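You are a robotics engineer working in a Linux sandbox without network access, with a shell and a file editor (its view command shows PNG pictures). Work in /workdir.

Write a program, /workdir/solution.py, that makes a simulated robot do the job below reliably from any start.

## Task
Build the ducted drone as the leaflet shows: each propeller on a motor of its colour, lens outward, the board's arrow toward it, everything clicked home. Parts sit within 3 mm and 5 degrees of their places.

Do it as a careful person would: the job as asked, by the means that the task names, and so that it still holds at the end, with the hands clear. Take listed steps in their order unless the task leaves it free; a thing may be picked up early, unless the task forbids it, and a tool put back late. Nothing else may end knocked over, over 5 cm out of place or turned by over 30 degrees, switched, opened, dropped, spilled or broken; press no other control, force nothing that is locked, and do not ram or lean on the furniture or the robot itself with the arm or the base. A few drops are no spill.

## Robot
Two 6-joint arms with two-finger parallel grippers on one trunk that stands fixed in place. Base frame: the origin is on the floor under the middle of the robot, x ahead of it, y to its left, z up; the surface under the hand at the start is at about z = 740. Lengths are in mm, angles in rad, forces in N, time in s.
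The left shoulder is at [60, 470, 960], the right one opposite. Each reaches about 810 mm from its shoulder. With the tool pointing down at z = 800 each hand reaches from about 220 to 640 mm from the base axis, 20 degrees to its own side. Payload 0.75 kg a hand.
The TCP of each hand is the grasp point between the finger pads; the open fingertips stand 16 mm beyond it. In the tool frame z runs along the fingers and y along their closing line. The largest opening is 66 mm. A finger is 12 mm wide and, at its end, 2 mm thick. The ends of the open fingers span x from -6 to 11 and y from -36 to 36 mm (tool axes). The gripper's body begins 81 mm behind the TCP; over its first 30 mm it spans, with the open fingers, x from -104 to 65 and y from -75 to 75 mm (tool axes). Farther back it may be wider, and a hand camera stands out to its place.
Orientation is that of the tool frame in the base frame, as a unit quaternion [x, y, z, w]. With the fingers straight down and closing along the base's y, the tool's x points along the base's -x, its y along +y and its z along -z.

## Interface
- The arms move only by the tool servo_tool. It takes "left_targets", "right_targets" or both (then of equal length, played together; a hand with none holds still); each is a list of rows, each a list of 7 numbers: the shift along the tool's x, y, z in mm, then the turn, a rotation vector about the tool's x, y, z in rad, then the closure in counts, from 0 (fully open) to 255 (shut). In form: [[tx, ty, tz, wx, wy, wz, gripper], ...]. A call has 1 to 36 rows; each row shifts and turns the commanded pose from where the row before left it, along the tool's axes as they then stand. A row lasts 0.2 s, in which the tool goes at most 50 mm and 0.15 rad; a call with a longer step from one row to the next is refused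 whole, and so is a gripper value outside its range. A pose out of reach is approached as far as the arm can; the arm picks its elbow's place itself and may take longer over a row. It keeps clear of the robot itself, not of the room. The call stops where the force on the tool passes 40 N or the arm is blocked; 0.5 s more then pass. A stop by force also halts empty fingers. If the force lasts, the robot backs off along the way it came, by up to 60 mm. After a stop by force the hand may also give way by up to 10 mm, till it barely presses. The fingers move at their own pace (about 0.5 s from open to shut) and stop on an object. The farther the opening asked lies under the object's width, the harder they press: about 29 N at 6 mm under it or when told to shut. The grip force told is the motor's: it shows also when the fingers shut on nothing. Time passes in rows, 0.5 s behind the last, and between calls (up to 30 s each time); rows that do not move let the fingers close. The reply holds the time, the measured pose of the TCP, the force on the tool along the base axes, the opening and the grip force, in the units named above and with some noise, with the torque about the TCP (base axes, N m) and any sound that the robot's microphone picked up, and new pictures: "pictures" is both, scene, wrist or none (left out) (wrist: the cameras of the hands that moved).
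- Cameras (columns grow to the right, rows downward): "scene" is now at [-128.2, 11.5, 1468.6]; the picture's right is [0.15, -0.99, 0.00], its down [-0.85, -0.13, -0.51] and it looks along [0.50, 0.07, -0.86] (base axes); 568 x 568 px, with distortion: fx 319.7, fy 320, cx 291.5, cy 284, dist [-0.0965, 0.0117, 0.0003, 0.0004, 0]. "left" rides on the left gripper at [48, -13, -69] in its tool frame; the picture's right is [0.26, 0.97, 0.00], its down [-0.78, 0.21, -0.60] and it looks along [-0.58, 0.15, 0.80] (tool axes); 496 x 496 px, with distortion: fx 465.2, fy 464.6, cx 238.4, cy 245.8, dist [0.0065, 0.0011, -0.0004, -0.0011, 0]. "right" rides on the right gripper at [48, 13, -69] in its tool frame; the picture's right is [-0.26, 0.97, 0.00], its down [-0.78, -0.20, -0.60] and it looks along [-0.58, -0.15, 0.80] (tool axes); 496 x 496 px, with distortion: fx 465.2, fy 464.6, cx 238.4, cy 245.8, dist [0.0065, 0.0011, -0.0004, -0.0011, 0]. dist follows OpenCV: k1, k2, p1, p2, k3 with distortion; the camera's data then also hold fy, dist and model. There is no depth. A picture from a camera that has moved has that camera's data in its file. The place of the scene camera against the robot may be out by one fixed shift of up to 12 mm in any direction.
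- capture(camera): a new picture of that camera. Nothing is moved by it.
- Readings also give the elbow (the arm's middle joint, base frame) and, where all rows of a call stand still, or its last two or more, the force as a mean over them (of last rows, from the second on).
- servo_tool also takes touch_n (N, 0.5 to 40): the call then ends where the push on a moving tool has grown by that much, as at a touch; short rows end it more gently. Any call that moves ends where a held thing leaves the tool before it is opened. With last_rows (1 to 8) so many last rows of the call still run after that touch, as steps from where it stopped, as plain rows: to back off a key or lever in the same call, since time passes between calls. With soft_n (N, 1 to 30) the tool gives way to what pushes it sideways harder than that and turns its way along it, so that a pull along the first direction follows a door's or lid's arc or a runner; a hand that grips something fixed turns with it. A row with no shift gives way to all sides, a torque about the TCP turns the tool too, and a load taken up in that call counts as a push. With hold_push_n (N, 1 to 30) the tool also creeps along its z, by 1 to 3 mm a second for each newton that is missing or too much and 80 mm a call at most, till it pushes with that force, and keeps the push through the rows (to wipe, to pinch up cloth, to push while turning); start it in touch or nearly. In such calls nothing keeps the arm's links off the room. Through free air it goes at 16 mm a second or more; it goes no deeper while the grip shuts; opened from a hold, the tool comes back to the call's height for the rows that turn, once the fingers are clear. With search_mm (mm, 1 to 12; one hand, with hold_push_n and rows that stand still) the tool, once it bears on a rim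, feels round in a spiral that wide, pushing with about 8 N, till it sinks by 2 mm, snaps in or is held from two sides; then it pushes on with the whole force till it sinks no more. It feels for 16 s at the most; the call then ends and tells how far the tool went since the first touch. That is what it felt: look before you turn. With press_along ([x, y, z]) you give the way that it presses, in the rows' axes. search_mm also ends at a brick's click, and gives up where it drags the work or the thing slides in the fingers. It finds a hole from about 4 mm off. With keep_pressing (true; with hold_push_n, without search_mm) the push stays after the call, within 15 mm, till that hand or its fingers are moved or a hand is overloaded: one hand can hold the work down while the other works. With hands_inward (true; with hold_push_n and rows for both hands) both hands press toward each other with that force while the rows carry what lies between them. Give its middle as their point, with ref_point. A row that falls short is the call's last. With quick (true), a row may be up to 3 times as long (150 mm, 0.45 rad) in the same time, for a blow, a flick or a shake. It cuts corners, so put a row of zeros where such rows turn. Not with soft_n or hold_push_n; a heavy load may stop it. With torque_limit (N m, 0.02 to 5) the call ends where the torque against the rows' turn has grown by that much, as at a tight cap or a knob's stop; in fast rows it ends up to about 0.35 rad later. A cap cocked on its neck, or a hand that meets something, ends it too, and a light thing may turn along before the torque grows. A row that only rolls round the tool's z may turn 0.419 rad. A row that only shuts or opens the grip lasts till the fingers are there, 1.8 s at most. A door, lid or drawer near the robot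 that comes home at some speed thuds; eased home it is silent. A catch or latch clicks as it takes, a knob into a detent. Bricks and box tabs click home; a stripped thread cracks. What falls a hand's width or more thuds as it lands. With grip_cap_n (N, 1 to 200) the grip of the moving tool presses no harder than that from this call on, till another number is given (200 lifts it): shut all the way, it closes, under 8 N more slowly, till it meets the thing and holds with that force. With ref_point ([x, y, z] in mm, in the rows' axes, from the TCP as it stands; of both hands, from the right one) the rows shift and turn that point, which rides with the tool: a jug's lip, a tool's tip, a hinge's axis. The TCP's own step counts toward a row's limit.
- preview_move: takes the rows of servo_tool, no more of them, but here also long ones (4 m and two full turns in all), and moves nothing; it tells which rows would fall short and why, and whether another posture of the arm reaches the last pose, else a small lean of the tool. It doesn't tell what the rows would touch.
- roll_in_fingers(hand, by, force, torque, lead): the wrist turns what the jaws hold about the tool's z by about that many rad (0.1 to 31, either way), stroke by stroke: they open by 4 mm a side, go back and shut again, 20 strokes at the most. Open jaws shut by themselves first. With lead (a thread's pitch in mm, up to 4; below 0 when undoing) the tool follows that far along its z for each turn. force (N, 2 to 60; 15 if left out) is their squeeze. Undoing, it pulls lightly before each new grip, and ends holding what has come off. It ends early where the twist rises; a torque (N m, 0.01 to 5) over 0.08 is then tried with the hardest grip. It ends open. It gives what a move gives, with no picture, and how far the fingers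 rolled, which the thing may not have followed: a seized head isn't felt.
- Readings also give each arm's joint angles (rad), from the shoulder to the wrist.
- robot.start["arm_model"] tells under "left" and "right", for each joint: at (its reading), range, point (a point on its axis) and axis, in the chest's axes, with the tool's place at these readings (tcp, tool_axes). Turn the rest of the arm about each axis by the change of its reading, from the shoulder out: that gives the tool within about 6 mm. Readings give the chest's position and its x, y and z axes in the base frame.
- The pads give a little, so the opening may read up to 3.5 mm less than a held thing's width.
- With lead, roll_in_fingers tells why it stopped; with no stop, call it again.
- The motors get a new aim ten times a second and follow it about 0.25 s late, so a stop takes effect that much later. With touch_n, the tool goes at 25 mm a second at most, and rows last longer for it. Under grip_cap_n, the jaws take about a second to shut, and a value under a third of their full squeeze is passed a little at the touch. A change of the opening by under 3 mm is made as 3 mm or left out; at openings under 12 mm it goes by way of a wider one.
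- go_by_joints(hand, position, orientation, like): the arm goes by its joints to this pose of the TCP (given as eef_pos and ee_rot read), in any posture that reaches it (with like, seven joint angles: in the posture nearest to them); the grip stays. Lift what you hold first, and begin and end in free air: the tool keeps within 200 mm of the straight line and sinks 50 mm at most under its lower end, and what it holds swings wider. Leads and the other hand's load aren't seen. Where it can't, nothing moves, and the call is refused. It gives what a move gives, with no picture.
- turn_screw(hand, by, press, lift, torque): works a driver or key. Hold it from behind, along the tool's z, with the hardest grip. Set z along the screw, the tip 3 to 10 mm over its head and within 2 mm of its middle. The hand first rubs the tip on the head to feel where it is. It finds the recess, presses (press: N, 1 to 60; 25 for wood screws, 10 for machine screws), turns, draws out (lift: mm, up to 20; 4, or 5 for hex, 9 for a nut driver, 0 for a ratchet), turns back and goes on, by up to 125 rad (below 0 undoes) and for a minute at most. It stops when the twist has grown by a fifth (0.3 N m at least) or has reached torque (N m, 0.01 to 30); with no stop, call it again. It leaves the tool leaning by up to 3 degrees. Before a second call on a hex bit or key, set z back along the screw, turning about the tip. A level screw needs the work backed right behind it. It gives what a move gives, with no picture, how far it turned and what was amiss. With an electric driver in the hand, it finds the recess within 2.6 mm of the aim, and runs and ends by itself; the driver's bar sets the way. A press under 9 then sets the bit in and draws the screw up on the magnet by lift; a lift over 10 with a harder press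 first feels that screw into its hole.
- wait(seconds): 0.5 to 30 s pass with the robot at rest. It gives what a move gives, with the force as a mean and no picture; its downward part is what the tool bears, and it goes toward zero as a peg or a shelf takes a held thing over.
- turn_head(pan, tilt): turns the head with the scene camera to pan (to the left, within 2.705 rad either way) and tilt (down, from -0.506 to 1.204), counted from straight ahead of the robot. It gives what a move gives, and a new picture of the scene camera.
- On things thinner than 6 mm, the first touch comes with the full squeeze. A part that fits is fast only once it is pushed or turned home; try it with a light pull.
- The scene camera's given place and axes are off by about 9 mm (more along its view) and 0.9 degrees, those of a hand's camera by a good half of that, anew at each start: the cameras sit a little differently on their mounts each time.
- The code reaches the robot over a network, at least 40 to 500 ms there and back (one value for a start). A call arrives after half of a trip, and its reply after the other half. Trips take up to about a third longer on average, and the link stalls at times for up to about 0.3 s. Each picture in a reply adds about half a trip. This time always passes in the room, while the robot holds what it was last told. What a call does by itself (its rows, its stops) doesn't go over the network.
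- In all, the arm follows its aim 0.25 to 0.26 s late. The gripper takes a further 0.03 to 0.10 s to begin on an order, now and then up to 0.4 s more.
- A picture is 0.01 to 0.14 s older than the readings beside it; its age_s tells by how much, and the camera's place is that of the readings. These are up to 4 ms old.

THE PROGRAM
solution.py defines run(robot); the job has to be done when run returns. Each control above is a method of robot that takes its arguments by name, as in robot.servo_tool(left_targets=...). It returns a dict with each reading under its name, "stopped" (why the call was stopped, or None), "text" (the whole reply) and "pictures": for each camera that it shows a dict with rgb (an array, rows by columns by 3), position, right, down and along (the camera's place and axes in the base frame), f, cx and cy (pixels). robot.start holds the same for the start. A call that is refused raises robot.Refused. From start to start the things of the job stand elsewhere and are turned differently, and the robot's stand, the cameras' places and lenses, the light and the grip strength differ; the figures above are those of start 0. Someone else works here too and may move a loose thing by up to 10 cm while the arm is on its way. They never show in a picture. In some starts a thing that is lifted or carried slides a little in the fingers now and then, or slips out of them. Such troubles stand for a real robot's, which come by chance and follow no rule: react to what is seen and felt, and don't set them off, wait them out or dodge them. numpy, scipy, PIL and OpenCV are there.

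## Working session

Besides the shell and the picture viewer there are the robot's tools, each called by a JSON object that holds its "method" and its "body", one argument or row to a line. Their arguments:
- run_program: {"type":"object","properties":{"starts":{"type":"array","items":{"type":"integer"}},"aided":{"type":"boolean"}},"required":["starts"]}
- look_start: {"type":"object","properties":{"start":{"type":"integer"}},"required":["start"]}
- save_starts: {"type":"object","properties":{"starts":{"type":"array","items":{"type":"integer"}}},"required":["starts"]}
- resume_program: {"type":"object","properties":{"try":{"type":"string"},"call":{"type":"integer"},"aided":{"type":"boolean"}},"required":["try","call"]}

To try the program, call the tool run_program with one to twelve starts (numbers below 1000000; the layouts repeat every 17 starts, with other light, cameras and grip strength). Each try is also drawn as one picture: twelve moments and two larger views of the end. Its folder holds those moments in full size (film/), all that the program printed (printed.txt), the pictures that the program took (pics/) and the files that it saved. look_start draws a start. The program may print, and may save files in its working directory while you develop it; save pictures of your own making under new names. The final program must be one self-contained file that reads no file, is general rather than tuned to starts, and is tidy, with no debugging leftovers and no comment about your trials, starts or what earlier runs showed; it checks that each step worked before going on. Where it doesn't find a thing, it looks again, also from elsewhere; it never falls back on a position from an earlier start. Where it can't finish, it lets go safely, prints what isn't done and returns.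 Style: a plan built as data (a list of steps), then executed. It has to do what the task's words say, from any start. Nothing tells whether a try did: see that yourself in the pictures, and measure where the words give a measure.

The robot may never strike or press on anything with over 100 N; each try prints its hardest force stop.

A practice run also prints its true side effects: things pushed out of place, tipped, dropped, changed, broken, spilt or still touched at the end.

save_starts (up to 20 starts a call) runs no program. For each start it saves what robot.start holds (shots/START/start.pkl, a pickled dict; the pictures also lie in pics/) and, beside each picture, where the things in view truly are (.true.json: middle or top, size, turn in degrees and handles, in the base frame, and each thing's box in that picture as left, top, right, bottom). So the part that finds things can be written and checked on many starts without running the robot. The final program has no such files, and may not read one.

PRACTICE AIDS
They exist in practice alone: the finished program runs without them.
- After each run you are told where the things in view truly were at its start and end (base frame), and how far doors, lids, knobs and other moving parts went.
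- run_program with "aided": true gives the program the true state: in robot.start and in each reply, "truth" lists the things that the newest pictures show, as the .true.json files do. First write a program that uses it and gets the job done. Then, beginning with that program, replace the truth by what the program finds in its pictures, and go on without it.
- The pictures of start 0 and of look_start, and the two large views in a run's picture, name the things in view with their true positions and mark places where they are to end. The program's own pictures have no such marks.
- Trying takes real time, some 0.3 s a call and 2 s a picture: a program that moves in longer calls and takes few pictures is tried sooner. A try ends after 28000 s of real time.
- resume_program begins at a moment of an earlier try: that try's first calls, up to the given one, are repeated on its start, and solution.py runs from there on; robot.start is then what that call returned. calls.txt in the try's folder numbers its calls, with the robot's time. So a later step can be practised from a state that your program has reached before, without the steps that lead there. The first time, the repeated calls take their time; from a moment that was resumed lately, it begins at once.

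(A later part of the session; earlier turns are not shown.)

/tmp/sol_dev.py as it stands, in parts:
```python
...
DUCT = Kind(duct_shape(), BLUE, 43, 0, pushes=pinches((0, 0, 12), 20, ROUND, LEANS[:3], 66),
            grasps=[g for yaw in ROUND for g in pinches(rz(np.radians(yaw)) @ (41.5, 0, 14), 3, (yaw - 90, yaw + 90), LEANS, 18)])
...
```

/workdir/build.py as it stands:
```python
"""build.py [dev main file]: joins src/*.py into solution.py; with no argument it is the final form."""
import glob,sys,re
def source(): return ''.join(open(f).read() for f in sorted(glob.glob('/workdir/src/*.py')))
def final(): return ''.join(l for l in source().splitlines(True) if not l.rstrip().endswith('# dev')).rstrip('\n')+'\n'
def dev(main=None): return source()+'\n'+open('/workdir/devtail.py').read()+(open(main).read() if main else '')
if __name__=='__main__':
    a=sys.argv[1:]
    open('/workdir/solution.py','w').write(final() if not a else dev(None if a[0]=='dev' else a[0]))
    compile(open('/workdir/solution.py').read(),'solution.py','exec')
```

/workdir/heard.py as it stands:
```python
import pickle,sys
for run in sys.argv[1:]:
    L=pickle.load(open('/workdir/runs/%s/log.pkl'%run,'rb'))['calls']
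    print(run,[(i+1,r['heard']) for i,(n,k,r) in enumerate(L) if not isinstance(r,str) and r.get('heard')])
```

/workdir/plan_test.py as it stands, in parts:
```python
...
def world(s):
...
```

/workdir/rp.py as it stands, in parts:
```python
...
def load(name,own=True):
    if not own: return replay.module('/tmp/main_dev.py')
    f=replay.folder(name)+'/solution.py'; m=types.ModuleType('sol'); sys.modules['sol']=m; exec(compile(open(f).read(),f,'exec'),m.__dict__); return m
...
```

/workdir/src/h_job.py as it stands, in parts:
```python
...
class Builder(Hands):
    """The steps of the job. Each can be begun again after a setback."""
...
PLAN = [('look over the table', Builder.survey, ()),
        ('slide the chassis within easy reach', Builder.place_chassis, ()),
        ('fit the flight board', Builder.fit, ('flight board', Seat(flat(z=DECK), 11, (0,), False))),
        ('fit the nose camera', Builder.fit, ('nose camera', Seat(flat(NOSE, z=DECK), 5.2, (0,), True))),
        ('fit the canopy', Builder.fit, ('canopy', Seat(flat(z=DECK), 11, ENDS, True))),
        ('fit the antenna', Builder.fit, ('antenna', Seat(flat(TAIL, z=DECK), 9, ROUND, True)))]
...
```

```bash
cd /workdir; cat src/c_s_kinds.py; cat devtail.py m_full.py; cat nv.sh
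```

```text
# ====================================================================== kinds of things
class Grasp:
    """A way to hold a part: the fingers' pose in its frame, the width they shut on, the opening to come with, how poor a
    choice it is, and by how many degrees the pads are askew to its sides."""

    def __init__(self, tip, width, gap, cost, skew=0):
        self.tip, self.width, self.gap, self.cost, self.skew = tip, width, gap, cost, skew
        self.aside = inv(tip)[1, 3]

    def moved(self, T):
        return Grasp(T @ self.tip, self.width, self.gap, self.cost, self.skew)

    def fits(self, gap):
        """Whether the opening read is that of fingers shut on the part."""
        return max(self.width - 4, 0.4) < gap < self.width + 2.5 + 0.35 * self.skew


def pinches(point, width, yaws, leans, gap=None, cost=0.0, skew=0):
    """Ways to pinch a part from above at a point of it."""
    return [Grasp(pointing_down(np.add(point, (0, 0, 3 * abs(np.sin(np.radians(lean))))), yaw + turn, lean), width,
                  gap or min(width + 20 + skew / 2, 66), cost + 0.3 * abs(lean) - 0.1 * lean + skew, skew)
            for yaw in yaws for turn in {-skew, skew} for lean in leans]


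def along(reach, height, width):
    """Ways to lift an oblong part that are off its middle or askew."""
    return [grasp for x, skew in itertools.product((-reach, 0, reach), (0, 20)) if x or skew
            for grasp in pinches((x, 0, height), width, ENDS, LEANS, None, 10 * bool(x), skew)]


def all_round(size, middle, rests):
    """Ways to lift a box-like part at a point of it when it lies on another face than its underside."""
    holds = []
    for rest in rests:
        long, wide, high = np.abs(rest @ size)
        for yaws, width in (ENDS, wide), (FLANKS, long):
            point = (0, 0, max(high / 2 - 12, 1 - high / 2))
            holds += [grasp.moved(pose(rest.T, middle)) for grasp in pinches(point, width, yaws, LEANS) if width < 50]
    return holds


class Kind:
    """What is known of a kind of thing.

    It is spotted by a blob of its colour that lies at anchor and is about blob mm in radius. It looks the same after
    a turn of period degrees (0: any turn). rests are the ways it may lie, the usual one first; stand is how far above
    the parts tray's floor it is served. A reversible part has the same shape when it is turned over.
    """

    def __init__(self, mesh, colour=None, blob=0.0, period=360, anchor=None, rests=(np.eye(3),), tilt=1.0, stand=0.0,
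                 mistaken=(), reversible=False, grasps=(), holds=(), pushes=()):
        self.mesh, self.colour, self.blob, self.period = mesh, colour, blob, period
        self.rests, self.tilt, self.stand, self.mistaken = rests, tilt, stand, mistaken
        self.grasps, self.holds, self.pushes = list(grasps), list(grasps) + list(holds), list(pushes)
        self.doubt = spread((tilt, tilt, 6), (6, 6, 0.3 + tilt / 2 + stand / 2))
        self.middle = np.array([0, 0, mesh.points[:, 2].max() / 2])
        self.radius = np.linalg.norm(mesh.points - self.middle, axis=1).max()
        self.anchor = self.middle if anchor is None else np.array(anchor, float)
        self.over = pose(rx(np.pi), 2 * self.middle) if reversible else None
        if reversible:
            self.holds += [hold.moved(self.over) for hold in self.holds]


LEANS = (0, 8, 16, 24, 32, 40, -8, -16, -24)
ROUND, SQUARE, ENDS, FLANKS = range(0, 360, 15), (0, 90, 180, 270), (0, 180), (90, 270)
UPRIGHT, OVER, SIDES, BACK = [np.eye(3)], [rx(np.pi)], [rx(np.pi / 2), rx(-np.pi / 2)], [ry(-np.pi / 2)]
TIPPED = [rz(np.radians(yaw)) @ rx(0.5) @ rz(-np.radians(yaw)) for yaw in range(0, 360, 60)]

FINGERS = Kind(fingers_shape(66))
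FINGERS.middle, FINGERS.radius = np.array([0, 0, -10.0]), 30.0
STANDS = [(4, 62, 5, 15), (4, -62, 7, 18)] + [(x, y, 4, 13) for x in (-112, -64) for y in (-52, 52)]
PARTS_TRAY = Kind(tray_shape(145, 110, STANDS), SLATE, 110, 180, tilt=0.1)
DUCT_TRAY = Kind(tray_shape(125, 125), SLATE, 110, 90, tilt=0.1)
CHASSIS = Kind(chassis_shape(), YELLOW, 13, anchor=(NOSE, 0, 12), tilt=0.1, mistaken=(180,),
               grasps=[g for x, y in MOTORS for g in pinches((x, y, 10), 18.4, ROUND, LEANS[:5], 34)])
BOARD = Kind(board_shape(), RED, 15, rests=UPRIGHT + OVER, stand=8, mistaken=(90, 180, 270),
             holds=all_round((29, 29, 7), (0, 0, 3.5), OVER),
             grasps=pinches((0, 0, 1.0), 29, SQUARE, LEANS), pushes=pinches((0, 0, 5.7), 0, ROUND, LEANS, 1))
CAMERA = Kind(camera_shape(), YELLOW, 14, anchor=(0, 0, 15), rests=UPRIGHT + OVER + SIDES + BACK,
              mistaken=(90, 180, 270), grasps=pinches((0, 0, 14), 22, ENDS, LEANS),
              holds=pinches((4, 0, 13), 28, FLANKS, LEANS, cost=15) + all_round((28, 22, 26), (4, 0, 13), OVER + SIDES + BACK),
              pushes=pinches((0, 0, 26), 0, ROUND, LEANS, 1))
CANOPY = Kind(canopy_shape(), WHITE, 26, 180, anchor=(0, 0, 20), rests=UPRIGHT + OVER + SIDES[:1],
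              grasps=pinches((0, 0, 11), 38, ENDS, LEANS), pushes=pinches((0, 0, 19), 0, ROUND, LEANS, 1),
              holds=along(24, 11, 38) + [g for x in (-27, 0, 27) for g in all_round((76, 38, 26), (x, 0, 13), OVER + SIDES)]
              + [g for x in (-30.8, 30.8) for g in pinches((x, 0, 20.5), 2.5, FLANKS, LEANS, 16, 25)])
ANTENNA = Kind(antenna_shape(), PURPLE, 10, anchor=(0, 0, 45), rests=[ry(np.radians(87)), np.eye(3)], tilt=8.0,
               grasps=pinches((0, 0, 41), 15.6, ROUND, LEANS), pushes=pinches((0, 0, 55), 0, ROUND, LEANS, 1),
               holds=[g.moved(flat(degrees=roll) @ pose(ry(np.pi / 2))) for roll in ROUND
                      for x, width, cost in ((-22, 4.4, 0), (-6, 7.6, 20), (-45, 15.6, 20))
                      for g in pinches((x, 0, -3), width, ENDS, LEANS[:3] + (-8, -16), width + 13, cost)])
PROPELLERS = {colour: Kind(propeller_shape(colour, hand), colour, 22, 180, tilt=2.0, stand=8,
                           holds=[g for x in (-19, 19) for g in pinches((x, 0, 1), 12.6, ENDS, LEANS, 26, 20)]
                           + pinches((0, 0, 2), 10.7, ENDS, LEANS, 22, skew=20),
                           grasps=pinches((0, 0, 2), 10.7, ENDS, LEANS, 30), pushes=pinches((0, 0, 9), 0, ROUND, LEANS, 1))
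              for colour, hand in ((PINK, -1), (GREEN, 1))}
DUCT = Kind(duct_shape(), BLUE, 43, 0, pushes=pinches((0, 0, 12), 20, ROUND, LEANS[:3], 66),
            grasps=[g for yaw in ROUND for g in pinches(rz(np.radians(yaw)) @ (41.5, 0, 14), 3, (yaw - 90, yaw + 90), LEANS, 18)])
BATTERY = Kind(battery_shape(), RED, 22, 180, anchor=(0, 0, 16), rests=UPRIGHT + SIDES[:1], reversible=True,
               grasps=pinches((0, 0, 12), 30, ENDS, LEANS) + pinches((0, 0, 12), 58, FLANKS, LEANS, cost=15),
               holds=along(17, 12, 30) + all_round((58, 30, 24), (0, 0, 12), SIDES[:1]),
               pushes=pinches((0, 0, 24), 0, ROUND, LEANS, 1))


# ---------------------------------------------------------------- development only
import pickle, time, sys, traceback, base64, zlib
np.set_printoptions(precision=2, suppress=True, linewidth=200)
DEG = np.array([57.3, 57.3, 57.3, 1, 1, 1]); DEBUG = {}; NOTES = []; DRAW = []; CALLS = []; OPT = dict(draw=False, echo=False, base=0)
def note(*a):
    s = '%3d ' % (len(CALLS) + OPT['base']) + ' '.join(('%.2f' % x if isinstance(x, float) else str(x)) for x in a); NOTES.append(s)
    if OPT['echo']: print(s)
def describe(T):
    return '(%.1f %.1f %.1f) yaw %.1f tilt %.1f' % (*T[:3, 3], heading(T[:3, 0] if abs(T[2, 2]) > 0.7 else T[:3, 2]), np.degrees(np.arccos(np.clip(T[2, 2], -1, 1))))
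def report(eye, tag, *more):
    t, r = DEBUG['thing'], DEBUG['result']
    note('  ', tag, getattr(eye, 'side', 'head'), t.name, 'share %.2f hits %d odd %.1f blur %.0f/%d' % (r.share, r.hits, DEBUG['odd'], DEBUG.pop('blur', 0), DEBUG.pop('trials', 0)), DEBUG['res'] * (57.3, 57.3, 57.3, 1, 1, 1), describe(eye.camera @ r.pose), *more)
    if OPT['draw'] and 'outline' in DEBUG: DRAW.append((len(CALLS) + OPT['base'], t.name, tag, DEBUG['outline'], DEBUG['offset'], r.share))
class Logged:
    def __init__(s, robot): s.robot, s.start, s.Refused = robot, robot.start, robot.Refused
    def __getattr__(s, name):
        def call(**kw):
            try: rep = getattr(s.robot, name)(**kw)
            except s.Refused as e:
                note('REFUSED', name, str(e)[:200]); CALLS.append((name, kw, str(e))); raise
            d = dict(rep); d['pictures'] = {n: {k: v for k, v in p.items() if k != 'rgb'} for n, p in rep.get('pictures', {}).items()}
            CALLS.append((name, kw, d))
            odd = [l for l in rep['text'].splitlines() if not l.startswith(('time', 'left', 'right', 'chest', 'head', 'stops so far', 'truth', 'taken'))]
            if odd: note('TEXT', ' | '.join(odd)[:300])
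            return rep
        return call
def save_log(robot):
    if type(robot).__name__ == 'Replay': return
    open('notes.txt', 'w').write('\n'.join(NOTES) + '\n')
    pickle.dump(dict(start=robot.start, calls=CALLS), open('log.pkl', 'wb'))
_run = run
def run(robot):
    if STEPS != ['']: PLAN[:] = [s for s in PLAN if any(k in s[0] for k in STEPS)]
    try: _run(Logged(robot))
    except Exception: traceback.print_exc()
    save_log(robot)
#!/bin/bash
# nv.sh run from to: short notes
grep -v "option\|turn \|trim\| align \|found" runs/$1/notes.txt | awk -v a=${2:-0} -v b=${3:-9999} '$1>=a && $1<=b' | grep -v "track.*share \(0.[56789]\|1.0\)" | sed 's/\[ */[/g; s/  */ /g' | cut -c1-${4:-150}
```

```bash
cd /workdir; ./nv.sh 023_start0 70 116 | tail -50; python heard.py 023_start0 023_start3
```

```text
grep: runs/023_start0/notes.txt: No such file or directory
Traceback (most recent call last):
  File "/workdir/heard.py", line 3, in <module>
    L=pickle.load(open('/workdir/runs/%s/log.pkl'%run,'rb'))['calls']
                  ~~~~^^^^^^^^^^^^^^^^^^^^^^^^^^^^^^^^^^^^^
FileNotFoundError: [Errno 2] No such file or directory: '/workdir/runs/023_start0/log.pkl'
```

```bash
cd /workdir; cat heard.py; python - <<'E'
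import pickle,glob,collections
C=collections.Counter()
for f in sorted(glob.glob('runs/0[12]*/log.pkl')):
    try: L=pickle.load(open(f,'rb'))['calls']
    except Exception as e: continue
    for n,kw,r in L:
        if isinstance(r,dict) and r.get('heard'): C[(n,str(r['heard'])[:150])]+=1
for k,v in C.most_common(40): print(v,k)
E
```

```text
import pickle,sys
for run in sys.argv[1:]:
    L=pickle.load(open('/workdir/runs/%s/log.pkl'%run,'rb'))['calls']
    print(run,[(i+1,r['heard']) for i,(n,k,r) in enumerate(L) if not isinstance(r,str) and r.get('heard')])
598 ('servo_tool', 'snap')
2 ('servo_tool', 'thud')
2 ('servo_tool', 'pop')
```

```bash
cd /workdir; cat > m_pop.py <<'E'
_check, _push = Builder.check, Builder.push_home
FAKE = dict(state=0)
def check(self, thing, seat):
    _check(self, thing, seat)
    if thing.kind is DUCT and FAKE['state'] == 0:
        FAKE['state'] = 1; self.world.left.clicks -= 1; self.world.left.pops.append(thing.middle + (20, 0, 10))
def push_home(self, thing, seat=None):
    print('push', thing.name, seat is not None)
    _push(self, thing, seat)
    if seat is None:
        FAKE['state'] += 1
        if FAKE['state'] == 4: self.world.left.clicks += 1
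Builder.check, Builder.push_home = check, push_home
STEPS = ['']
P = {s[0]: s for s in PLAN}
PLAN[:] = PLAN[:2] + [P['fit the flight board'], P['fit the nose camera'], P['fit the canopy'], P['fit the antenna'], P['fit pink propeller 1'], P['fit duct 1']]
E
cat m_full.py m_pop.py > /tmp/mp.py; python build.py /tmp/mp.py
```

```text
(no output)
```

{"method": "run_program", "body": {
  "starts": [0,3]
}}

```text
start 0: the program ran to its end; ended at 314 s after 142 calls; force stops 0; side effects: none; picture: runs/024_start0/film.png
truly, at the start (base frame, mm): ducted drone chassis middle [485.0, 48.0, 753.0], turned -91.0 degrees; flight board middle [445.0, -141.0, 756.0], turned -90.0 degrees; duct middle [401.0, 406.0, 757.0], turned -107.0 degrees; small green propeller middle [330.0, -151.0, 758.0], turned -90.0 degrees; duct middle [514.0, 371.0, 757.0], turned -107.0 degrees; small pink propeller middle [378.0, -151.0, 758.0], turned -90.0 degrees; duct middle [367.0, 293.0, 757.0], turned -107.0 degrees; small pink propeller middle [330.0, -255.0, 758.0], turned -90.0 degrees; duct middle [480.0, 259.0, 757.0], turned -107.0 degrees; small green propeller middle [378.0, -255.0, 758.0], turned -90.0 degrees; nose camera middle [442.0, -207.0, 758.0], turned -90.0 degrees; tail antenna middle [295.0, -133.0, 753.0], turned 77.0 degrees; canopy middle [519.0, -172.0, 758.0], turned 88.0 degrees; clip-in battery middle [552.0, -238.0, 757.0], turned -164.0 degrees; small parts tray middle [442.0, -203.0, 749.0], turned -90.0 degrees; duct tray middle [441.0, 332.0, 745.0], turned -107.0 degrees
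truly, at the end (base frame, mm): ducted drone chassis middle [318.0, 31.0, 753.0], turned -91.0 degrees; duct middle [401.0, 406.0, 757.0], turned -107.0 degrees; small green propeller middle [330.0, -151.0, 758.0], turned -90.0 degrees; duct middle [514.0, 371.0, 757.0], turned -107.0 degrees; small pink propeller middle [378.0, -151.0, 758.0], turned -90.0 degrees; duct middle [367.0, 293.0, 757.0], turned -107.0 degrees; small pink propeller middle [330.0, -255.0, 758.0], turned -90.0 degrees; duct middle [480.0, 259.0, 757.0], turned -107.0 degrees; small green propeller middle [378.0, -255.0, 758.0], turned -90.0 degrees; nose camera middle [257.0, 31.0, 760.0], turned -91.0 degrees; tail antenna middle [374.0, 30.0, 775.0], turned -156.0 degrees; canopy middle [318.0, 30.0, 760.0], turned 89.0 degrees; clip-in battery middle [552.0, -238.0, 757.0], turned -164.0 degrees; duct tray middle [441.0, 332.0, 745.0], turned -107.0 degrees; small parts tray middle [442.0, -203.0, 749.0], turned -90.0 degrees
106 Setback on the way to fit the antenna: the antenna is not in its seat
111 Setback on the way to fit the antenna: the antenna is not in its seat
116 Setback on the way to fit the antenna: the antenna is not in its seat
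121 Setback on the way to fit the antenna: the antenna is not in its seat
126 Setback on the way to fit the antenna: the antenna is not in its seat
131 Setback on the way to fit the antenna: the antenna is not in its seat
136 Setback on the way to fit the antenna: the antenna is not in its seat
141 Setback on the way to fit the antenna: the antenna is not in its seat
Not done: fit the antenna; fit pink propeller 1; fit duct 1

start 3: the program ran to its end; ended at 446 s after 190 calls; force stops 1, the hardest at 40 N; side effects: none; picture: runs/024_start3/film.png
truly, at the start (base frame, mm): ducted drone chassis middle [553.0, 49.0, 753.0], turned 21.0 degrees; flight board middle [485.0, -157.0, 756.0], turned -79.0 degrees; duct middle [436.0, 411.0, 757.0], turned -95.0 degrees; small green propeller middle [373.0, -187.0, 758.0], turned -79.0 degrees; duct middle [553.0, 400.0, 757.0], turned -95.0 degrees; small pink propeller middle [420.0, -179.0, 758.0], turned -79.0 degrees; duct middle [438.0, 286.0, 757.0], turned -100.0 degrees; small pink propeller middle [392.0, -290.0, 758.0], turned -79.0 degrees; duct middle [542.0, 282.0, 757.0], turned -95.0 degrees; small green propeller middle [439.0, -281.0, 758.0], turned -79.0 degrees; nose camera middle [527.0, -118.0, 758.0], turned 107.0 degrees; tail antenna middle [469.0, -111.0, 754.0], turned 51.0 degrees; canopy middle [566.0, -155.0, 758.0], turned -79.0 degrees; clip-in battery middle [612.0, -266.0, 757.0], turned -125.0 degrees; small parts tray middle [493.0, -218.0, 749.0], turned -79.0 degrees; duct tray middle [489.0, 347.0, 745.0], turned -95.0 degrees
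truly, at the end (base frame, mm): ducted drone chassis middle [370.0, -5.0, 753.0], turned 5.0 degrees; duct middle [436.0, 411.0, 757.0], turned -95.0 degrees; small green propeller middle [372.0, -189.0, 758.0], turned -79.0 degrees; duct middle [438.0, -46.0, 759.0], turned 87.0 degrees; small pink propeller middle [438.0, -46.0, 764.0], turned -131.0 degrees; duct middle [438.0, 286.0, 757.0], turned -100.0 degrees; small pink propeller middle [392.0, -291.0, 758.0], turned -79.0 degrees; duct middle [542.0, 282.0, 757.0], turned -95.0 degrees; small green propeller middle [439.0, -282.0, 758.0], turned -79.0 degrees; nose camera middle [375.0, -65.0, 760.0], turned 5.0 degrees; tail antenna middle [365.0, 51.0, 775.0], turned -143.0 degrees; canopy middle [370.0, -5.0, 760.0], turned 5.0 degrees; clip-in battery middle [612.0, -266.0, 757.0], turned -125.0 degrees; duct tray middle [489.0, 347.0, 745.0], turned -95.0 degrees; small parts tray middle [492.0, -219.0, 749.0], turned -79.0 degrees
push duct 1 True
push pink propeller 1 False
push canopy False
push nose camera False
The drone is built.
```

```bash
cd /workdir; awk '$1>=92 && $1<=122' runs/024_start0/notes.txt | grep -v "option\|trim" | sed 's/\[ */[/g; s/  */ /g' | cut -c1-190; echo; ./nv.sh 024_start3 158 192
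```

```text
 92 track left antenna share 0.96 hits 108 odd 0.9 blur 0/0 [-0.63 0.14 0.19 0.02 -0.01 0.11] (376.3 30.0 782.7) yaw 44.3 tilt 0.6
 92 track left chassis share 0.84 hits 343 odd 1.6 blur 8/1 [0.01 0.02 0.27 2.31 -0.6 -0.42] (319.5 33.2 740.2) yaw 179.1 tilt 0.2
 93 track left antenna share 0.98 hits 101 odd 0.5 blur 0/0 [-0.41 0.06 0.15 0.02 -0. 0.05] (377.1 28.2 762.7) yaw 44.5 tilt 0.9
 93 track left chassis share 0.87 hits 349 odd 0.2 blur 0/0 [-0.01 0.03 -0.11 -0.07 -0.13 -0.08] (318.8 31.2 740.2) yaw 179.5 tilt 0.1
 93 went to 17.00 [-0.63 0.36 0.05 -0.2 -3.2 15.53] [0.8 -1.1 2.3]
 98 track left antenna share 0.86 hits 94 odd 0.5 blur 0/0 [0.19 0.27 -0.15 0.03 -0.12 -0.02] (376.2 29.9 758.6) yaw 44.6 tilt 0.4
 98 track left chassis share 0.88 hits 340 odd 0.2 blur 0/0 [-0.02 -0.04 -0. 0.23 0.06 0.01] (319.1 31.4 740.3) yaw 179.4 tilt 0.0
 98 align [0.36 -0.03 -0.22 -0.64 0.31 -0.01]
 99 track left antenna share 0.84 hits 89 odd 0.1 blur 0/0 [-0.05 -0.01 0.02 -0.01 -0.06 -0.05] (374.6 30.3 754.9) yaw 44.7 tilt 0.4
 99 track left chassis share 0.87 hits 340 odd 0.0 blur 6/1 [-0.01 -0.03 -0.07 -0.16 -0.05 -0.04] (318.8 31.1 740.2) yaw 179.4 tilt 0.1
 99 went to 0.00 [-0.06 0.38 0.23 -0.42 -0.06 7.73] [-2.2 4. 1.7]
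100 track left antenna share 0.75 hits 75 odd 0.2 blur 0/0 [-0.15 0.04 0.08 -0.01 -0.06 0.03] (374.5 31.0 749.9) yaw 44.6 tilt 0.3
100 track left chassis share 0.90 hits 332 odd 0.1 blur 6/1 [0.01 -0.06 0.06 0.19 -0.15 -0.06] (318.9 31.5 740.2) yaw 179.3 tilt 0.1
100 went to 0.00 [0.24 -0.16 0.24 -0.19 0.43 2.8 ] [-4.7 7.2 0.7]
101 track left antenna share 0.71 hits 73 odd 0.2 blur 0/0 [-0.15 -0.13 0.12 -0.03 -0.04 0.03] (374.9 30.2 749.0) yaw 44.3 tilt 0.0
101 track left antenna share 0.79 hits 77 odd 5.6 blur 8/3 [-5.66 -0.53 -0.6 -0.08 1.51 -1.48] (377.3 28.3 751.3) yaw 44.7 tilt 5.6
101 track left chassis share 0.85 hits 336 odd 0.1 blur 6/1 [-0.02 -0.08 0.08 0.05 0.3 0.11] (319.2 31.2 740.3) yaw 179.3 tilt 0.0
101 went to 0.00 [-5.42 -0.6 0.37 -0.12 -2.95 3.93] [1.5 -1.1 8.5]
102 TEXT heard: snap
102 pressed 11 [375.29 30.64 789.3 ] [-4.7 3.9 14.9] 14.60
105 track left chassis share 0.83 hits 322 odd 0.3 blur 3/1 [0.04 0.06 0.06 -0.03 -0.27 -0.2 ] (318.7 31.4 740.2) yaw 179.3 tilt 0.1
105 track left antenna share 0.94 hits 76 odd 0.6 blur 13/5 [0.89 0.59 0.24 0.07 0.11 -1.24] (376.4 29.4 751.1) yaw 44.8 tilt 4.6
106 track left left fingers share 1.00 hits 173 odd 0.3 blur 0/0 [-0.2 -0.05 -0.13 -0.01 0.01 0.01] (348.8 56.4 825.3) yaw 120.1 tilt 168.4
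106 track left parts tray share 0.93 hits 66 odd 0.4 blur 4/1 [0.04 0.06 -0.13 1.15 -0.26 0.81] (443.5 -202.7 738.5) yaw 0.2 tilt 0.0
106 track left chassis share 0.83 hits 678 odd 0.4 blur 4/1 [-0.05 -0.16 0.02 -0.43 0.08 -0.15] (318.7 30.8 740.4) yaw 179.1 tilt 0.2
106 track left antenna share 0.87 hits 60 odd 0.6 blur 6/5 [-1.66 -0.29 -0.29 0.04 -0.04 -1.16] (376.5 28.6 752.1) yaw 44.9 tilt 6.3
106 track left pink propeller 1 share 1.00 hits 11 odd 0.1 blur 4/1 [-0.01 -0.12 0.07 -0.35 0. -0.53] (378.8 -149.4 753.6) yaw 92.0 tilt 1.6
106 track left chassis share 0.82 hits 666 odd 0.1 blur 0/0 [-0.04 -0.07 0.03 -0.02 0.02 0.01] (319.0 30.9 740.2) yaw 179.1 tilt 0.1
106 track left antenna share 0.87 hits 61 odd 0.1 blur 0/0 [-0.17 -0.02 -0.07 0.01 -0.02 -0.37] (376.6 28.6 752.3) yaw 44.9 tilt 6.4
106 checked again [-6.34 -0.34 -0.02 0.04 -2.23 5.08]
106 SETBACK the antenna is not in its seat 
110 track left chassis share 0.81 hits 678 odd 1.1 blur 0/0 [0.03 -0.13 0.08 -0.15 -0.34 -0.08] (318.6 31.1 740.2) yaw 179.0 tilt 0.1
110 track left antenna share 0.92 hits 64 odd 0.3 blur 0/0 [-0.07 0.11 0.07 -0.06 -0.13 -0.3 ] (376.4 28.7 752.5) yaw 44.9 tilt 6.4
111 track left left fingers share 0.99 hits 178 odd 0.2 blur 0/0 [-0.12 -0.09 -0.11 0.01 0.01 0.03] (350.8 53.8 823.5) yaw 119.8 tilt 168.5
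111 track left parts tray share 0.97 hits 70 odd 0.0 blur 0/0 [-0.06 -0.03 0.02 0.05 -0.09 0.16] (442.7 -203.3 739.1) yaw 0.0 tilt 0.1
111 track left chassis share 0.81 hits 655 odd 0.4 blur 0/0 [-0.06 -0.11 0.06 -0.1 0.08 0.19] (319.0 30.8 740.1) yaw 179.0 tilt 0.1
111 track left antenna share 0.90 hits 63 odd 0.0 blur 7/3 [0.01 -0.06 -0.02 -0.11 0.03 -0.2 ] (376.4 28.6 752.7) yaw 44.9 tilt 6.3
111 track left pink propeller 1 share 0.00 hits 0 odd 0.1 blur 3/1 [-0.01 -0.03 -0.02 -0.17 -0.05 -0.25] (378.8 -149.4 753.6) yaw 92.0 tilt 1.5
111 track left chassis share 0.82 hits 654 odd 0.2 blur 0/0 [-0.06 -0.07 0.05 -0.04 0.03 0.14] (319.0 30.8 740.1) yaw 179.0 tilt 0.1
111 track left antenna share 0.92 hits 62 odd 0.0 blur 0/0 [-0.02 -0.02 0.01 -0.01 -0. -0.09] (376.3 28.6 752.8) yaw 44.8 tilt 6.4
111 checked again [-6.37 -0.33 -0.02 -0.04 -2.04 5.54]
111 SETBACK the antenna is not in its seat 
115 track left chassis share 0.82 hits 663 odd 2.1 blur 0/0 [-0.02 0. -0.02 0.4 0.16 0.04] (319.3 31.1 740.3) yaw 179.1 tilt 0.0
115 track left antenna share 0.91 hits 62 odd 1.0 blur 0/0 [-0.08 -0.07 -0.29 0.28 0.03 -0.06] (376.5 28.7 752.8) yaw 45.1 tilt 6.4
116 track left left fingers share 1.00 hits 178 odd 0.2 blur 0/0 [-0.17 -0.05 -0.11 -0. 0. 0.02] (347.9 56.1 823.4) yaw 120.1 tilt 167.7
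116 track left parts tray share 0.95 hits 62 odd 0.2 blur 0/0 [0.13 -0.03 -0.24 0.08 0.03 0.05] (442.7 -203.3 739.2) yaw 0.3 tilt 0.2
116 track left chassis share 0.81 hits 689 odd 0.7 blur 0/0 [-0.06 -0.09 0.04 -0.1 0.2 -0.17] (319.0 30.8 740.5) yaw 179.0 tilt 0.1
116 track left antenna share 0.92 hits 63 odd 0.0 blur 7/5 [-0.27 0.07 0.07 -0.02 0.09 -0.41] (376.4 28.6 753.2) yaw 45.0 tilt 6.7
116 track left chassis share 0.80 hits 686 odd 0.3 blur 0/0 [-0.05 -0.07 0.05 -0.04 0.08 -0.11] (319.0 30.9 740.4) yaw 179.0 tilt 0.1
116 track left antenna share 0.92 hits 64 odd 0.0 blur 0/0 [-0.04 0. 0.09 -0. -0. -0.08] (376.4 28.6 753.2) yaw 44.9 tilt 6.7
116 checked again [-6.69 -0.43 -0.03 0.02 -2.03 5.99]
116 SETBACK the antenna is not in its seat 
120 track left chassis share 0.80 hits 682 odd 0.3 blur 0/0 [-0.01 -0.04 0.06 0.01 -0.15 -0.1 ] (318.9 31.0 740.3) yaw 179.0 tilt 0.0
120 track left antenna share 0.88 hits 59 odd 0.2 blur 0/0 [0.03 0.07 -0.01 0.03 -0.12 -0.04] (376.4 28.7 753.2) yaw 45.0 tilt 6.7
121 track left left fingers share 1.00 hits 180 odd 0.2 blur 0/0 [-0.16 -0.06 -0.1 -0. 0. 0.02] (347.8 56.6 824.4) yaw 120.1 tilt 168.0
121 track left parts tray share 0.97 hits 66 odd 0.1 blur 0/0 [-0.05 -0.06 -0.06 0.1 -0.11 0.29] (442.7 -203.2 739.0) yaw 0.1 tilt 0.1
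121 track left chassis share 0.80 hits 692 odd 0.4 blur 0/0 [-0.04 -0.03 0.1 0.18 -0.08 -0.03] (319.1 31.1 740.2) yaw 179.0 tilt 0.0
121 track left antenna share 0.91 hits 63 odd 0.0 blur 7/5 [-0.08 0.18 -0.25 0.07 -0.08 -0.13] (376.5 28.7 753.3) yaw 45.3 tilt 6.8
121 track left pink propeller 1 share 0.00 hits 0 odd 0.1 blur 3/1 [-0.01 -0.03 -0.01 -0.2 -0.05 -0.3 ] (378.7 -149.4 753.6) yaw 92.0 tilt 1.5
121 track left chassis share 0.80 hits 685 odd 0.2 blur 0/0 [-0.04 -0.04 0.08 0.07 -0.03 -0.01] (319.0 31.0 740.2) yaw 179.0 tilt 0.0
121 track left antenna share 0.91 hits 62 odd 0.0 blur 0/0 [-0.01 0.09 -0.25 0.01 -0. -0.08] (376.5 28.7 753.4) yaw 45.5 tilt 6.8
121 checked again [-6.79 -0.49 -0.03 0.1 -1.92 6.14]
121 SETBACK the antenna is not in its seat 

161 pressed 11 [445.53 -42.39 769.1 ] [7.7 7.2 17.7] 0.00
162 pressed 17 [445.54 -43.1 769.23] [-0.9 -0.7 16. ] 0.00
163 pressed 23 [445.03 -43.5 769.18] [3.7 5.1 22.7] 0.00
164 TEXT stopped in row 5 (right hand): the force on the tool passed its limit at 40 N (the readings are from after the stop); the commanded pose is n
164 pressed 29 [443.64 -43.56 769.17] [-3.5 -2.3 -0.8] 0.00
167 ASTRAY right
173 pressed 11 [376.53 -2.12 767.48] [3.7 6. 15.2] 0.00
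174 pressed 17 [376.48 -2.24 767.44] [9.7 13.3 20. ] 0.00
175 pressed 23 [376.49 -2.4 767.4 ] [9.6 15.6 25.4] 0.00
176 pressed 29 [376.51 -2.63 767.48] [13.5 19.1 31.3] 0.00
183 pressed 11 [381.79 -58.73 773.53] [5.1 5. 19.1] 0.00
184 pressed 17 [382.05 -59.32 773.43] [4.3 5.4 24.9] 0.00
185 pressed 23 [382.06 -59.94 773.43] [1.6 2.6 27.8] 0.00
186 pressed 29 [382.02 -60.41 773.14] [8.3 8.6 36.1] 0.00
189 STEP clear the hands time 442
```

```bash
cd /workdir; cat t15.py; cat rp.py; cat pv.py
```

```text
import rp,replay,sys,numpy as np,cv2
name,key=sys.argv[1],sys.argv[2]; calls=list(map(int,sys.argv[3].split(','))); half=int(sys.argv[4]) if len(sys.argv)>4 else 110
ims=[];lab=[]
def hook(S,i):
    if i in calls:
        b=S.OPT['b']; w=b.world; t=w.things[key]
        arm=t.holder or max(w.arms,key=lambda a:a.picture.fresh)
        if t.guess is None: return
        ims.append(rp.overlay(S,arm,[t.mesh.moved(t.pose),w.chassis.mesh.moved(w.chassis.pose)],t.middle,half,600)); lab.append(str(i))
        if t.holder: print(i,'held',np.round(S.twist(t.local@arm.grasp.tip,np.zeros(3))*S.DEG,2))
S,b=rp.upto(name,max(calls)+1,hook=hook,own=len(sys.argv)<6)
replay.sheet(ims,2 if len(ims)<5 else 3,600 if len(ims)<5 else 430,lab)
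"""Replays a run with the code that it ran (or the current one) and keeps the beliefs at chosen calls."""
import replay,sys,types,numpy as np,cv2
def load(name,own=True):
    if not own: return replay.module('/tmp/main_dev.py')
    f=replay.folder(name)+'/solution.py'; m=types.ModuleType('sol'); sys.modules['sol']=m; exec(compile(open(f).read(),f,'exec'),m.__dict__); return m
def upto(name,call,own=True,draw=False,hook=None):
    S=load(name,own); S.OPT['draw']=draw; R=replay.Replay(name,call)
    if hook:
        reply=R.reply
        def wrapped(i): hook(S,i); return reply(i)
        R.reply=wrapped
    try: S.run(R)
    except replay.Done: pass
    return S,S.OPT['b']
def overlay(S,eye,meshes,centre=None,half=80,size=600,marks=(),cam=None,pic=None):
    p=pic or eye.picture; view=S.inv(eye.camera if cam is None else cam)
    c=p.size/2 if centre is None else p.project(S.apply(view,centre)); half=int(half); x0,y0=np.clip((c-half).astype(int),0,p.size-2*half); k=size/(2*half)
    img=cv2.resize(np.clip(255*(p.rgb[y0:y0+2*half,x0:x0+2*half]/255)**0.65,0,255).astype(np.uint8),(size,size),interpolation=cv2.INTER_CUBIC)
    P=lambda q: tuple(np.round(((q-(x0,y0)+0.5)*k-0.5)*16).astype(int))
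    for m in meshes:
        m=m.moved(view); front=(m.heights<0)[m.sides]
        sharp=(m.normals[m.sides[:,0]]*m.normals[m.sides[:,1]]).sum(1)<0.6
        for a,b in m.points[m.edges[(front[:,0]!=front[:,1])|(front.all(1)&sharp)]]:
            if min(a[2],b[2])>10: cv2.line(img,P(p.project(a)),P(p.project(b)),(0,255,255),1,cv2.LINE_AA,4)
    for q in marks: cv2.circle(img,P(p.project(S.apply(view,q))),32,(255,0,0),-1,cv2.LINE_AA,4)
    return img
"""pv.py run call[,call..] [cols size]: sheet of the pictures that these calls returned."""
import sys,replay,numpy as np
R=replay.Replay(sys.argv[1]); ims=[];lab=[]
for c in sys.argv[2].split(','):
    i=int(c)-1
    for k,p in R.reply(i)['pictures'].items():
        ims.append((255*(p['rgb']/255)**0.7).astype(np.uint8)); lab.append('%s %s'%(c,k))
replay.sheet(ims,int(sys.argv[3]) if len(sys.argv)>3 else 3,int(sys.argv[4]) if len(sys.argv)>4 else 420,lab)
```

```bash
cd /workdir; cat src/c_pictures.py; sed -n '/def antenna_shape/,/^$/p;/def chassis_shape/,/^$/p' src/b_shapes.py
```

```text
# ====================================================================== pictures
class Picture:
    """An undistorted, white-balanced picture. pose is the camera's as the robot gives it."""

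    def __init__(self, data, white=None):
        self.K = np.array([[data['f'], 0, data['cx']], [0, data.get('fy', data['f']), data['cy']], [0, 0, 1.0]])
        self.focal, self.centre = self.K[[0, 1], [0, 1]], self.K[:2, 2]
        u, _, v = np.linalg.svd(np.array([data['right'], data['down'], data['along']]).T)
        self.pose = pose(u @ v, data['position'])
        distortion = np.array(data.get('dist', np.zeros(5)), float)
        rgb = cv2.undistort(np.ascontiguousarray(data['rgb']), self.K, distortion).astype(np.float32)
        self.size = np.array(rgb.shape[1::-1])
        self.white = self.colour_cast(rgb) if white is None else white
        self.rgb = cv2.GaussianBlur(rgb / self.white.astype(np.float32), (0, 0), 0.7)
        hsv = cv2.cvtColor(self.rgb / 255, cv2.COLOR_RGB2HSV)
        self.hue, self.vivid = hsv[..., 0], hsv[..., 1] * hsv[..., 2] / (hsv[..., 2] + 0.047)
        self.maps = {PLAIN: np.log(self.rgb.mean(2) + 15)}

    @staticmethod
    def colour_cast(rgb):
        small = cv2.resize(rgb, (62, 62), interpolation=cv2.INTER_AREA).reshape(-1, 3)
        top = small.max(1)
        grey = small[(np.ptp(small, axis=1) < 0.2 * top) & (top > 50) & (top < 245)]
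        return np.median(grey / grey.mean(1, keepdims=True), axis=0) if len(grey) > 50 else np.ones(3)

    def likeness(self, material):
        """How much each pixel looks like a coloured material (0 to 1); for PLAIN, the log of its brightness."""
        if material not in self.maps:
            hue, width = HUES[material]
            off = np.abs((self.hue - hue + 180) % 360 - 180)
            self.maps[material] = np.clip((self.vivid - 0.13) / 0.3, 0, 1) * np.clip(2 - off / width * 1.3, 0, 1)
        return self.maps[material]

    def project(self, points):
        return points[..., :2] / points[..., 2:] * self.focal + self.centre

    def rays(self, pixels):
        slopes = (np.asarray(pixels, float) - self.centre) / self.focal
        return np.concatenate([slopes, np.ones(slopes.shape[:-1] + (1,))], -1)

    def shows(self, point, margin=0.0):
        return point[2] > 3 and bool((np.abs(self.project(point) - self.size / 2) < self.size / 2 - margin).all())


def sample(image, pixels):
    xy = pixels.reshape(len(pixels), -1, 2).astype(np.float32)
    values = cv2.remap(image, xy[..., 0], xy[..., 1], cv2.INTER_LINEAR, borderMode=cv2.BORDER_REPLICATE)
    return values.reshape(pixels.shape[:-1] + image.shape[2:])


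class Layer:
    """Meshes given in a camera's frame, as that camera sees them."""

    def __init__(self, picture, meshes):
        self.picture = picture
        corners, planes, material = [np.zeros((0, 4, 2))], [np.zeros((0, 3))], [np.zeros(0, int)]
        for mesh in meshes:
            shown = (mesh.heights < -1e-6) & (mesh.points[mesh.quads][..., 2].min(1) > 3)
            corners.append(picture.project(mesh.points[mesh.quads[shown]]))
            planes.append(mesh.normals[shown] / mesh.heights[shown, None])
            material.append(mesh.material[shown])
        self.corners, self.planes, self.material = np.vstack(corners), np.vstack(planes), np.hstack(material)
        self.low, self.high = self.corners.min(1).astype(np.float32), self.corners.max(1).astype(np.float32)

    def behind(self, pixels):
        """Material and depth at each pixel; the table lies behind everything."""
        material, depth = np.full(len(pixels), LIGHT), np.full(len(pixels), np.inf)
        near = np.nonzero((self.high > pixels.min(0)).all(1) & (self.low < pixels.max(0)).all(1))[0]
        x, y, low, high = *pixels.astype(np.float32).T[..., None], self.low[near], self.high[near]
        p, f = np.nonzero((x >= low[:, 0]) & (x <= high[:, 0]) & (y >= low[:, 1]) & (y <= high[:, 1]))
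        a = self.corners[near[f]] - pixels[p, None]
        b = np.roll(a, -1, axis=1)
        hit = (a[..., 0] * b[..., 1] - a[..., 1] * b[..., 0] <= 1e-9).all(1)
        p, f = p[hit], near[f[hit]]
        z = 1 / (self.planes[f] * self.picture.rays(pixels[p])).sum(1)
        order = np.argsort(-z)
        material[p[order]], depth[p[order]] = self.material[f[order]], z[order]
        return material, depth

    def mask(self, materials):
        image = np.zeros(self.picture.size[::-1], np.uint8)
        for corners in self.corners[np.isin(self.material, materials)]:
            cv2.fillConvexPoly(image, np.round(np.clip(corners, -3000, 3000)).astype(np.int32), 1)
        return image


def contrast(inner, outer):
    """The map in which the border of two materials shows (-1: none), and the sign of the step there (0: faint)."""
    if {inner, outer} == {YELLOW, GOLD} or inner == outer:
        return -1, 0
    if inner in HUES or outer in HUES:
        return (inner, -1) if inner in HUES else (outer, 1)
    if inner in SHADES and outer in SHADES:
        return PLAIN, np.sign(int((SHADES[outer] - SHADES[inner]) / 2))
    return -1, 0


CONTRASTS = np.array([[contrast(a, b) for b in range(PURPLE + 1)] for a in range(PURPLE + 1)])


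class Outline:
    """Points along the borders of a mesh that should show in a picture, in front of and behind the scenery."""

    def __init__(self, mesh, scenery, spacing):
        picture = self.picture = scenery.picture
        front, materials = (mesh.heights < 0)[mesh.sides], mesh.material[mesh.sides]
        borders = (front[:, 0] != front[:, 1]) | (front.all(1) & (materials[:, 0] != materials[:, 1]))
        ends = mesh.points[mesh.edges[borders]]
        ends = ends[ends[..., 2].min(1) > 20]
        along = np.diff(picture.project(ends), axis=1)[:, 0]
        lengths = np.linalg.norm(along, axis=1)
        total = np.r_[0, np.cumsum(np.minimum(lengths, 1500))]
        marks = np.arange(spacing / 2, total[-1], spacing)
        e = np.searchsorted(total, marks) - 1
        t = (marks - total[e]) / (total[e + 1] - total[e])
        t = t * ends[e, 0, 2] / (t * ends[e, 0, 2] + (1 - t) * ends[e, 1, 2])
        self.points = ends[e, 0] + t[:, None] * (ends[e, 1] - ends[e, 0])
        self.pixels, self.normals = picture.project(self.points), along[e, ::-1] * (-1, 1) / lengths[e, None]
        self.map = self.sign = self.within = np.zeros(len(e), int)
        self.keep(((self.pixels > 5) & (self.pixels < picture.size - 6)).all(1))
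        if len(self):
            beside = np.vstack([self.pixels + side * self.normals for side in (-2.5, -0.3, 0.3, 2.5)])
            (own, own_depth), (other, other_depth) = Layer(picture, [mesh]).behind(beside), scenery.behind(beside)
            mine = (own_depth < other_depth + 3).reshape(4, -1)
            material = np.where(mine.ravel(), own, other).reshape(4, -1)
            depth = np.where(mine.ravel(), own_depth, other_depth).reshape(4, -1)
            (self.map, self.sign), self.within = CONTRASTS[material[1], material[2]].T, mine.all(0)
            self.keep((depth[1:3].max(0) > 0.988 * self.points[:, 2]) & mine[1:3].any(0) & (self.map >= 0)
                      & (material[0] == material[1]) & (material[2] == material[3]))

    def __len__(self):
        return len(self.points)

    def keep(self, which):
        self.points, self.pixels, self.normals = self.points[which], self.pixels[which], self.normals[which]
        self.map, self.sign, self.within = self.map[which], self.sign[which], self.within[which]

    def read(self, pixels):
        """Each point's map at its own row of pixels, signed so that it should rise along the normal."""
        values = np.zeros(pixels.shape[:-1], np.float32)
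        for which in set(self.map):
            values[self.map == which] = sample(self.picture.likeness(which), pixels[self.map == which])
        return np.where(self.sign[:, None] < 0, -values, values)

    def best_shift(self, reach):
        """The shift in pixels that lays the outline best on the picture's edges, and the score there."""
        if len(self) < 6:
            return np.zeros(2), 0.0
        self.keep(np.linspace(0, len(self) - 1, min(120, len(self))).astype(int))
        grid = float(np.clip(np.ptp(self.pixels, axis=0).max() / 30, 1.5, 3.5))
        span = np.arange(-(reach // grid), reach // grid + 1) * grid
        shifts = np.stack(np.meshgrid(span, span), -1).reshape(-1, 2)
        pixels, across = self.pixels[:, None] + shifts, 1.1 * grid * self.normals[:, None]
        rise = self.read(pixels + across) - self.read(pixels - across)
        rise = np.where(self.sign[:, None] == 0, np.minimum(np.abs(rise), 0.25), np.clip(rise, -0.2, 0.6)) / 0.6
        score = np.where(self.map == PLAIN, 0.7, 1.0) @ rise / len(self)
        best = np.argmax(score * (1 - 0.1 * (shifts ** 2).sum(1) / reach ** 2))
        return shifts[best], float(score[best])

    def find_edges(self, reach):
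        """The distance along each normal to the picture's edge, and how clear that edge is (0 to 1)."""
        span = np.arange(-reach - 4, reach + 4.01, 0.5)
        values = self.read(self.pixels[:, None] + span[:, None] * self.normals[:, None])
        steps, at = np.array([values[:, 12:-4] - values[:, 4:-12], values[:, 14:-2] - values[:, 2:-14]]), span[8:-8]
        rise = np.where(self.sign[:, None] == 0, np.abs(steps), steps).min(0)
        peak = rise >= ndimage.maximum_filter1d(rise, 3, axis=1)
        best = np.argmax(peak * np.minimum(rise, 0.35 + 0.3 * rise) * np.exp(-0.5 * (at / (0.9 * reach)) ** 2), axis=1)
        offset, near = at[best], np.arange(-3, 3.01, 0.5)
        for _ in range(2):
            colours = sample(self.picture.rgb, self.pixels[:, None] + (offset[:, None] + near)[..., None] * self.normals[:, None])
            step = colours[:, -2:].mean(1) - colours[:, :2].mean(1)
            axis = step - 0.7 * step.mean(1, keepdims=True) * (self.map != PLAIN)[:, None]
            slope = np.clip(np.diff((colours * axis[:, None]).sum(2), axis=1), 0, None) ** 2
            offset = offset + slope @ (near[1:] - 0.25) / (slope.sum(1) + 1e-9)
        return offset, np.clip((rise[np.arange(len(best)), best] - 0.08) / 0.25, 0, 1)

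    def slopes(self, about):
        """How far each point moves along its normal, in pixels, for a small turn round a point and a shift."""
        normals = self.normals * self.picture.focal
        shift = np.c_[normals, -(normals * self.points[:, :2]).sum(1) / self.points[:, 2]] / self.points[:, 2:]
        return np.c_[np.cross(self.points - about, shift), shift]


Fit = namedtuple('Fit', 'pose info hits share merit')


def fit(mesh, scenery, expected, doubt, about, start):
    """Lay a mesh on the picture's edges. doubt is the covariance of its expected pose, for turns round about."""
    T, trust = start, np.linalg.inv(doubt)
    for reach in 11, 6, 4, 3:
        outline = Outline(mesh.moved(T), scenery, 6 if reach > 5 else 3.5)
        if len(outline) < 6:
            return Fit(T, np.zeros((6, 6)), 0, 0.0, 0.0)
        (offset, clear), sure = outline.find_edges(reach), outline.sign != 0
        slopes, gone, step = outline.slopes(about), twist(T @ inv(expected), about), np.zeros(6)
        for scale in np.geomspace(reach, max(0.8, reach / 5), 6):
            weight = np.where(sure, 0.5, 0.2) * clear / (1 + ((offset - slopes @ step) / scale) ** 2) ** 2 / max(1, scale / 2) ** 2
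            info = slopes.T @ (weight[:, None] * slopes)
            step = np.linalg.solve(info + trust, slopes.T @ (weight * offset) - trust @ gone)
        T = nudge(step, about) @ T
    misfit = np.abs(offset - slopes @ step)
    hit = (clear > 0.2) & (misfit < np.maximum(1.5, 0.33 * scenery.picture.focal[0] / outline.points[:, 2]))
    votes = sure * (1 + outline.within)
    merit = (np.minimum(2 * clear, 1) / (1 + misfit ** 2) * np.where(sure, 1, 0.4) - 0.4 * sure).sum()
    DEBUG.update(outline=outline, offset=np.where(clear > 0.2, offset, np.nan))  # dev
    return Fit(T, info, int(hit.sum()), float(hit @ votes / max(votes.sum(), 8)), float(merit))


def first_guesses(mesh, scenery, expected, doubt, about):
    """Poses to begin a fit from: the best of all shifts in the picture and of the two likeliest other changes."""
    outline, picture = Outline(mesh.moved(expected), scenery, 5), scenery.picture
    if len(outline) < 6:
        return [expected]
    root = np.linalg.cholesky(doubt)
    moves = outline.slopes(about) @ root
    shifts = np.linalg.solve(outline.normals.T @ outline.normals + 0.02 * len(outline) * np.eye(2), outline.normals.T @ moves)
    _, sizes, modes = np.linalg.svd((moves - outline.normals @ shifts) / np.sqrt(len(outline)), full_matrices=False)
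    blur = length(shifts)
    if blur < 3 and sizes[0] < 2:
        return [expected]
    ranges = [np.arange(-n, n + 1) * 4.5 / size for size in sizes[:2] for n in [min(int(0.5 * size + 0.3), 5)]]
    trials = [nudge(root @ (np.array(amounts) @ modes[:2]), about) @ expected
              for amounts in itertools.product(*ranges) if length(amounts) < 3.2]
    found = []
    for T in trials:
        shift, score = Outline(mesh.moved(T), scenery, 5).best_shift(min(2.5 * blur + 5, 110))
        ray = picture.rays(picture.project(about) + shift)
        found.append((score, pose(rot(np.cross(about / length(about), ray / length(ray)))) @ T))
    DEBUG.update(blur=blur, trials=len(trials))  # dev
    return [T for _, T in sorted(found, key=lambda trial: -trial[0])]


def chassis_shape():
    top = [PLAIN, PLAIN, SLATE]
    frame = block(13.1, 14.1, 0, [(2.5, 0), (0, 0), (0, 5.2), (1.1, 5.2), (2.5, 3.8), (2.5, 0)], YELLOW)
    socket = lathe([(4.7, 0), (7.5, 0), (7.5, 9), (5.8, 9), (4.7, 7.9), (4.7, 0)], GOLD)
    parts = [box(71, 21, -4, 0, top, 6).at(1), frame.at(NOSE), socket.at(TAIL)]
    for (x, y), colour in MOTORS.items():
        pod = [lathe([(37.4, -4), (42.85, -4), (42.85, 0), (37.4, 0), (37.4, -4)], top + [PLAIN], 48),
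               cylinder(4, -DECK, -4, PLAIN, 6), cylinder(10.3, -4, 0, PLAIN, 12), cylinder(8.2, 0, 3.6, PLAIN, 12),
               lathe([(0, 3.6), (9.2, 3.6), (9.2, 10.7), (7.2, 12.7), (0, 12.7)], colour), cylinder(1, 12.7, 20, PLAIN, 6)]
        for turn, half in (0, 32), (120, 19.2), (-120, 19.2):
            spoke = join([box(half, 3.55, -4, 0, top).at(half), box(1.5, 3.5, 0, 6, PLAIN).at(38.5)])
            pod.append(spoke.at(degrees=heading((-x, -y)) + turn))
        parts += [join(pod).at(x, y), cylinder(1.2, 0, 11, PLAIN, 6).at(*np.sign([x, y]) * 10),
                  box(2, 1.5, 0, 9, PLAIN).at(*np.sign([x, y]) * (31.5, 14.5))]
    return join(parts).at(z=DECK)

def antenna_shape():
    return join([lathe([(0, 0), (3, 0), (3.8, 0.8), (3.8, 12), (0, 12)], GOLD, 16), cylinder(2.2, 12, 35, DARK, 10),
                 lathe([(0, 35), (5.7, 35), (7.8, 37.1), (7.8, 52.9), (5.7, 55), (0, 55)], PURPLE)])
```

```bash
cd /workdir; time python t15.py 024_start0 antenna 100,101,105,106 110
```

```text
100 held [-0.33 -0.19 -0.51  0.09 -0.1   0.48]
101 held [-0.91 -5.71 -0.68  1.   -0.23 -1.46]
106 Setback on the way to fit the antenna: the antenna is not in its seat
real	0m34.676s
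user	0m38.979s
sys	0m0.763s
```

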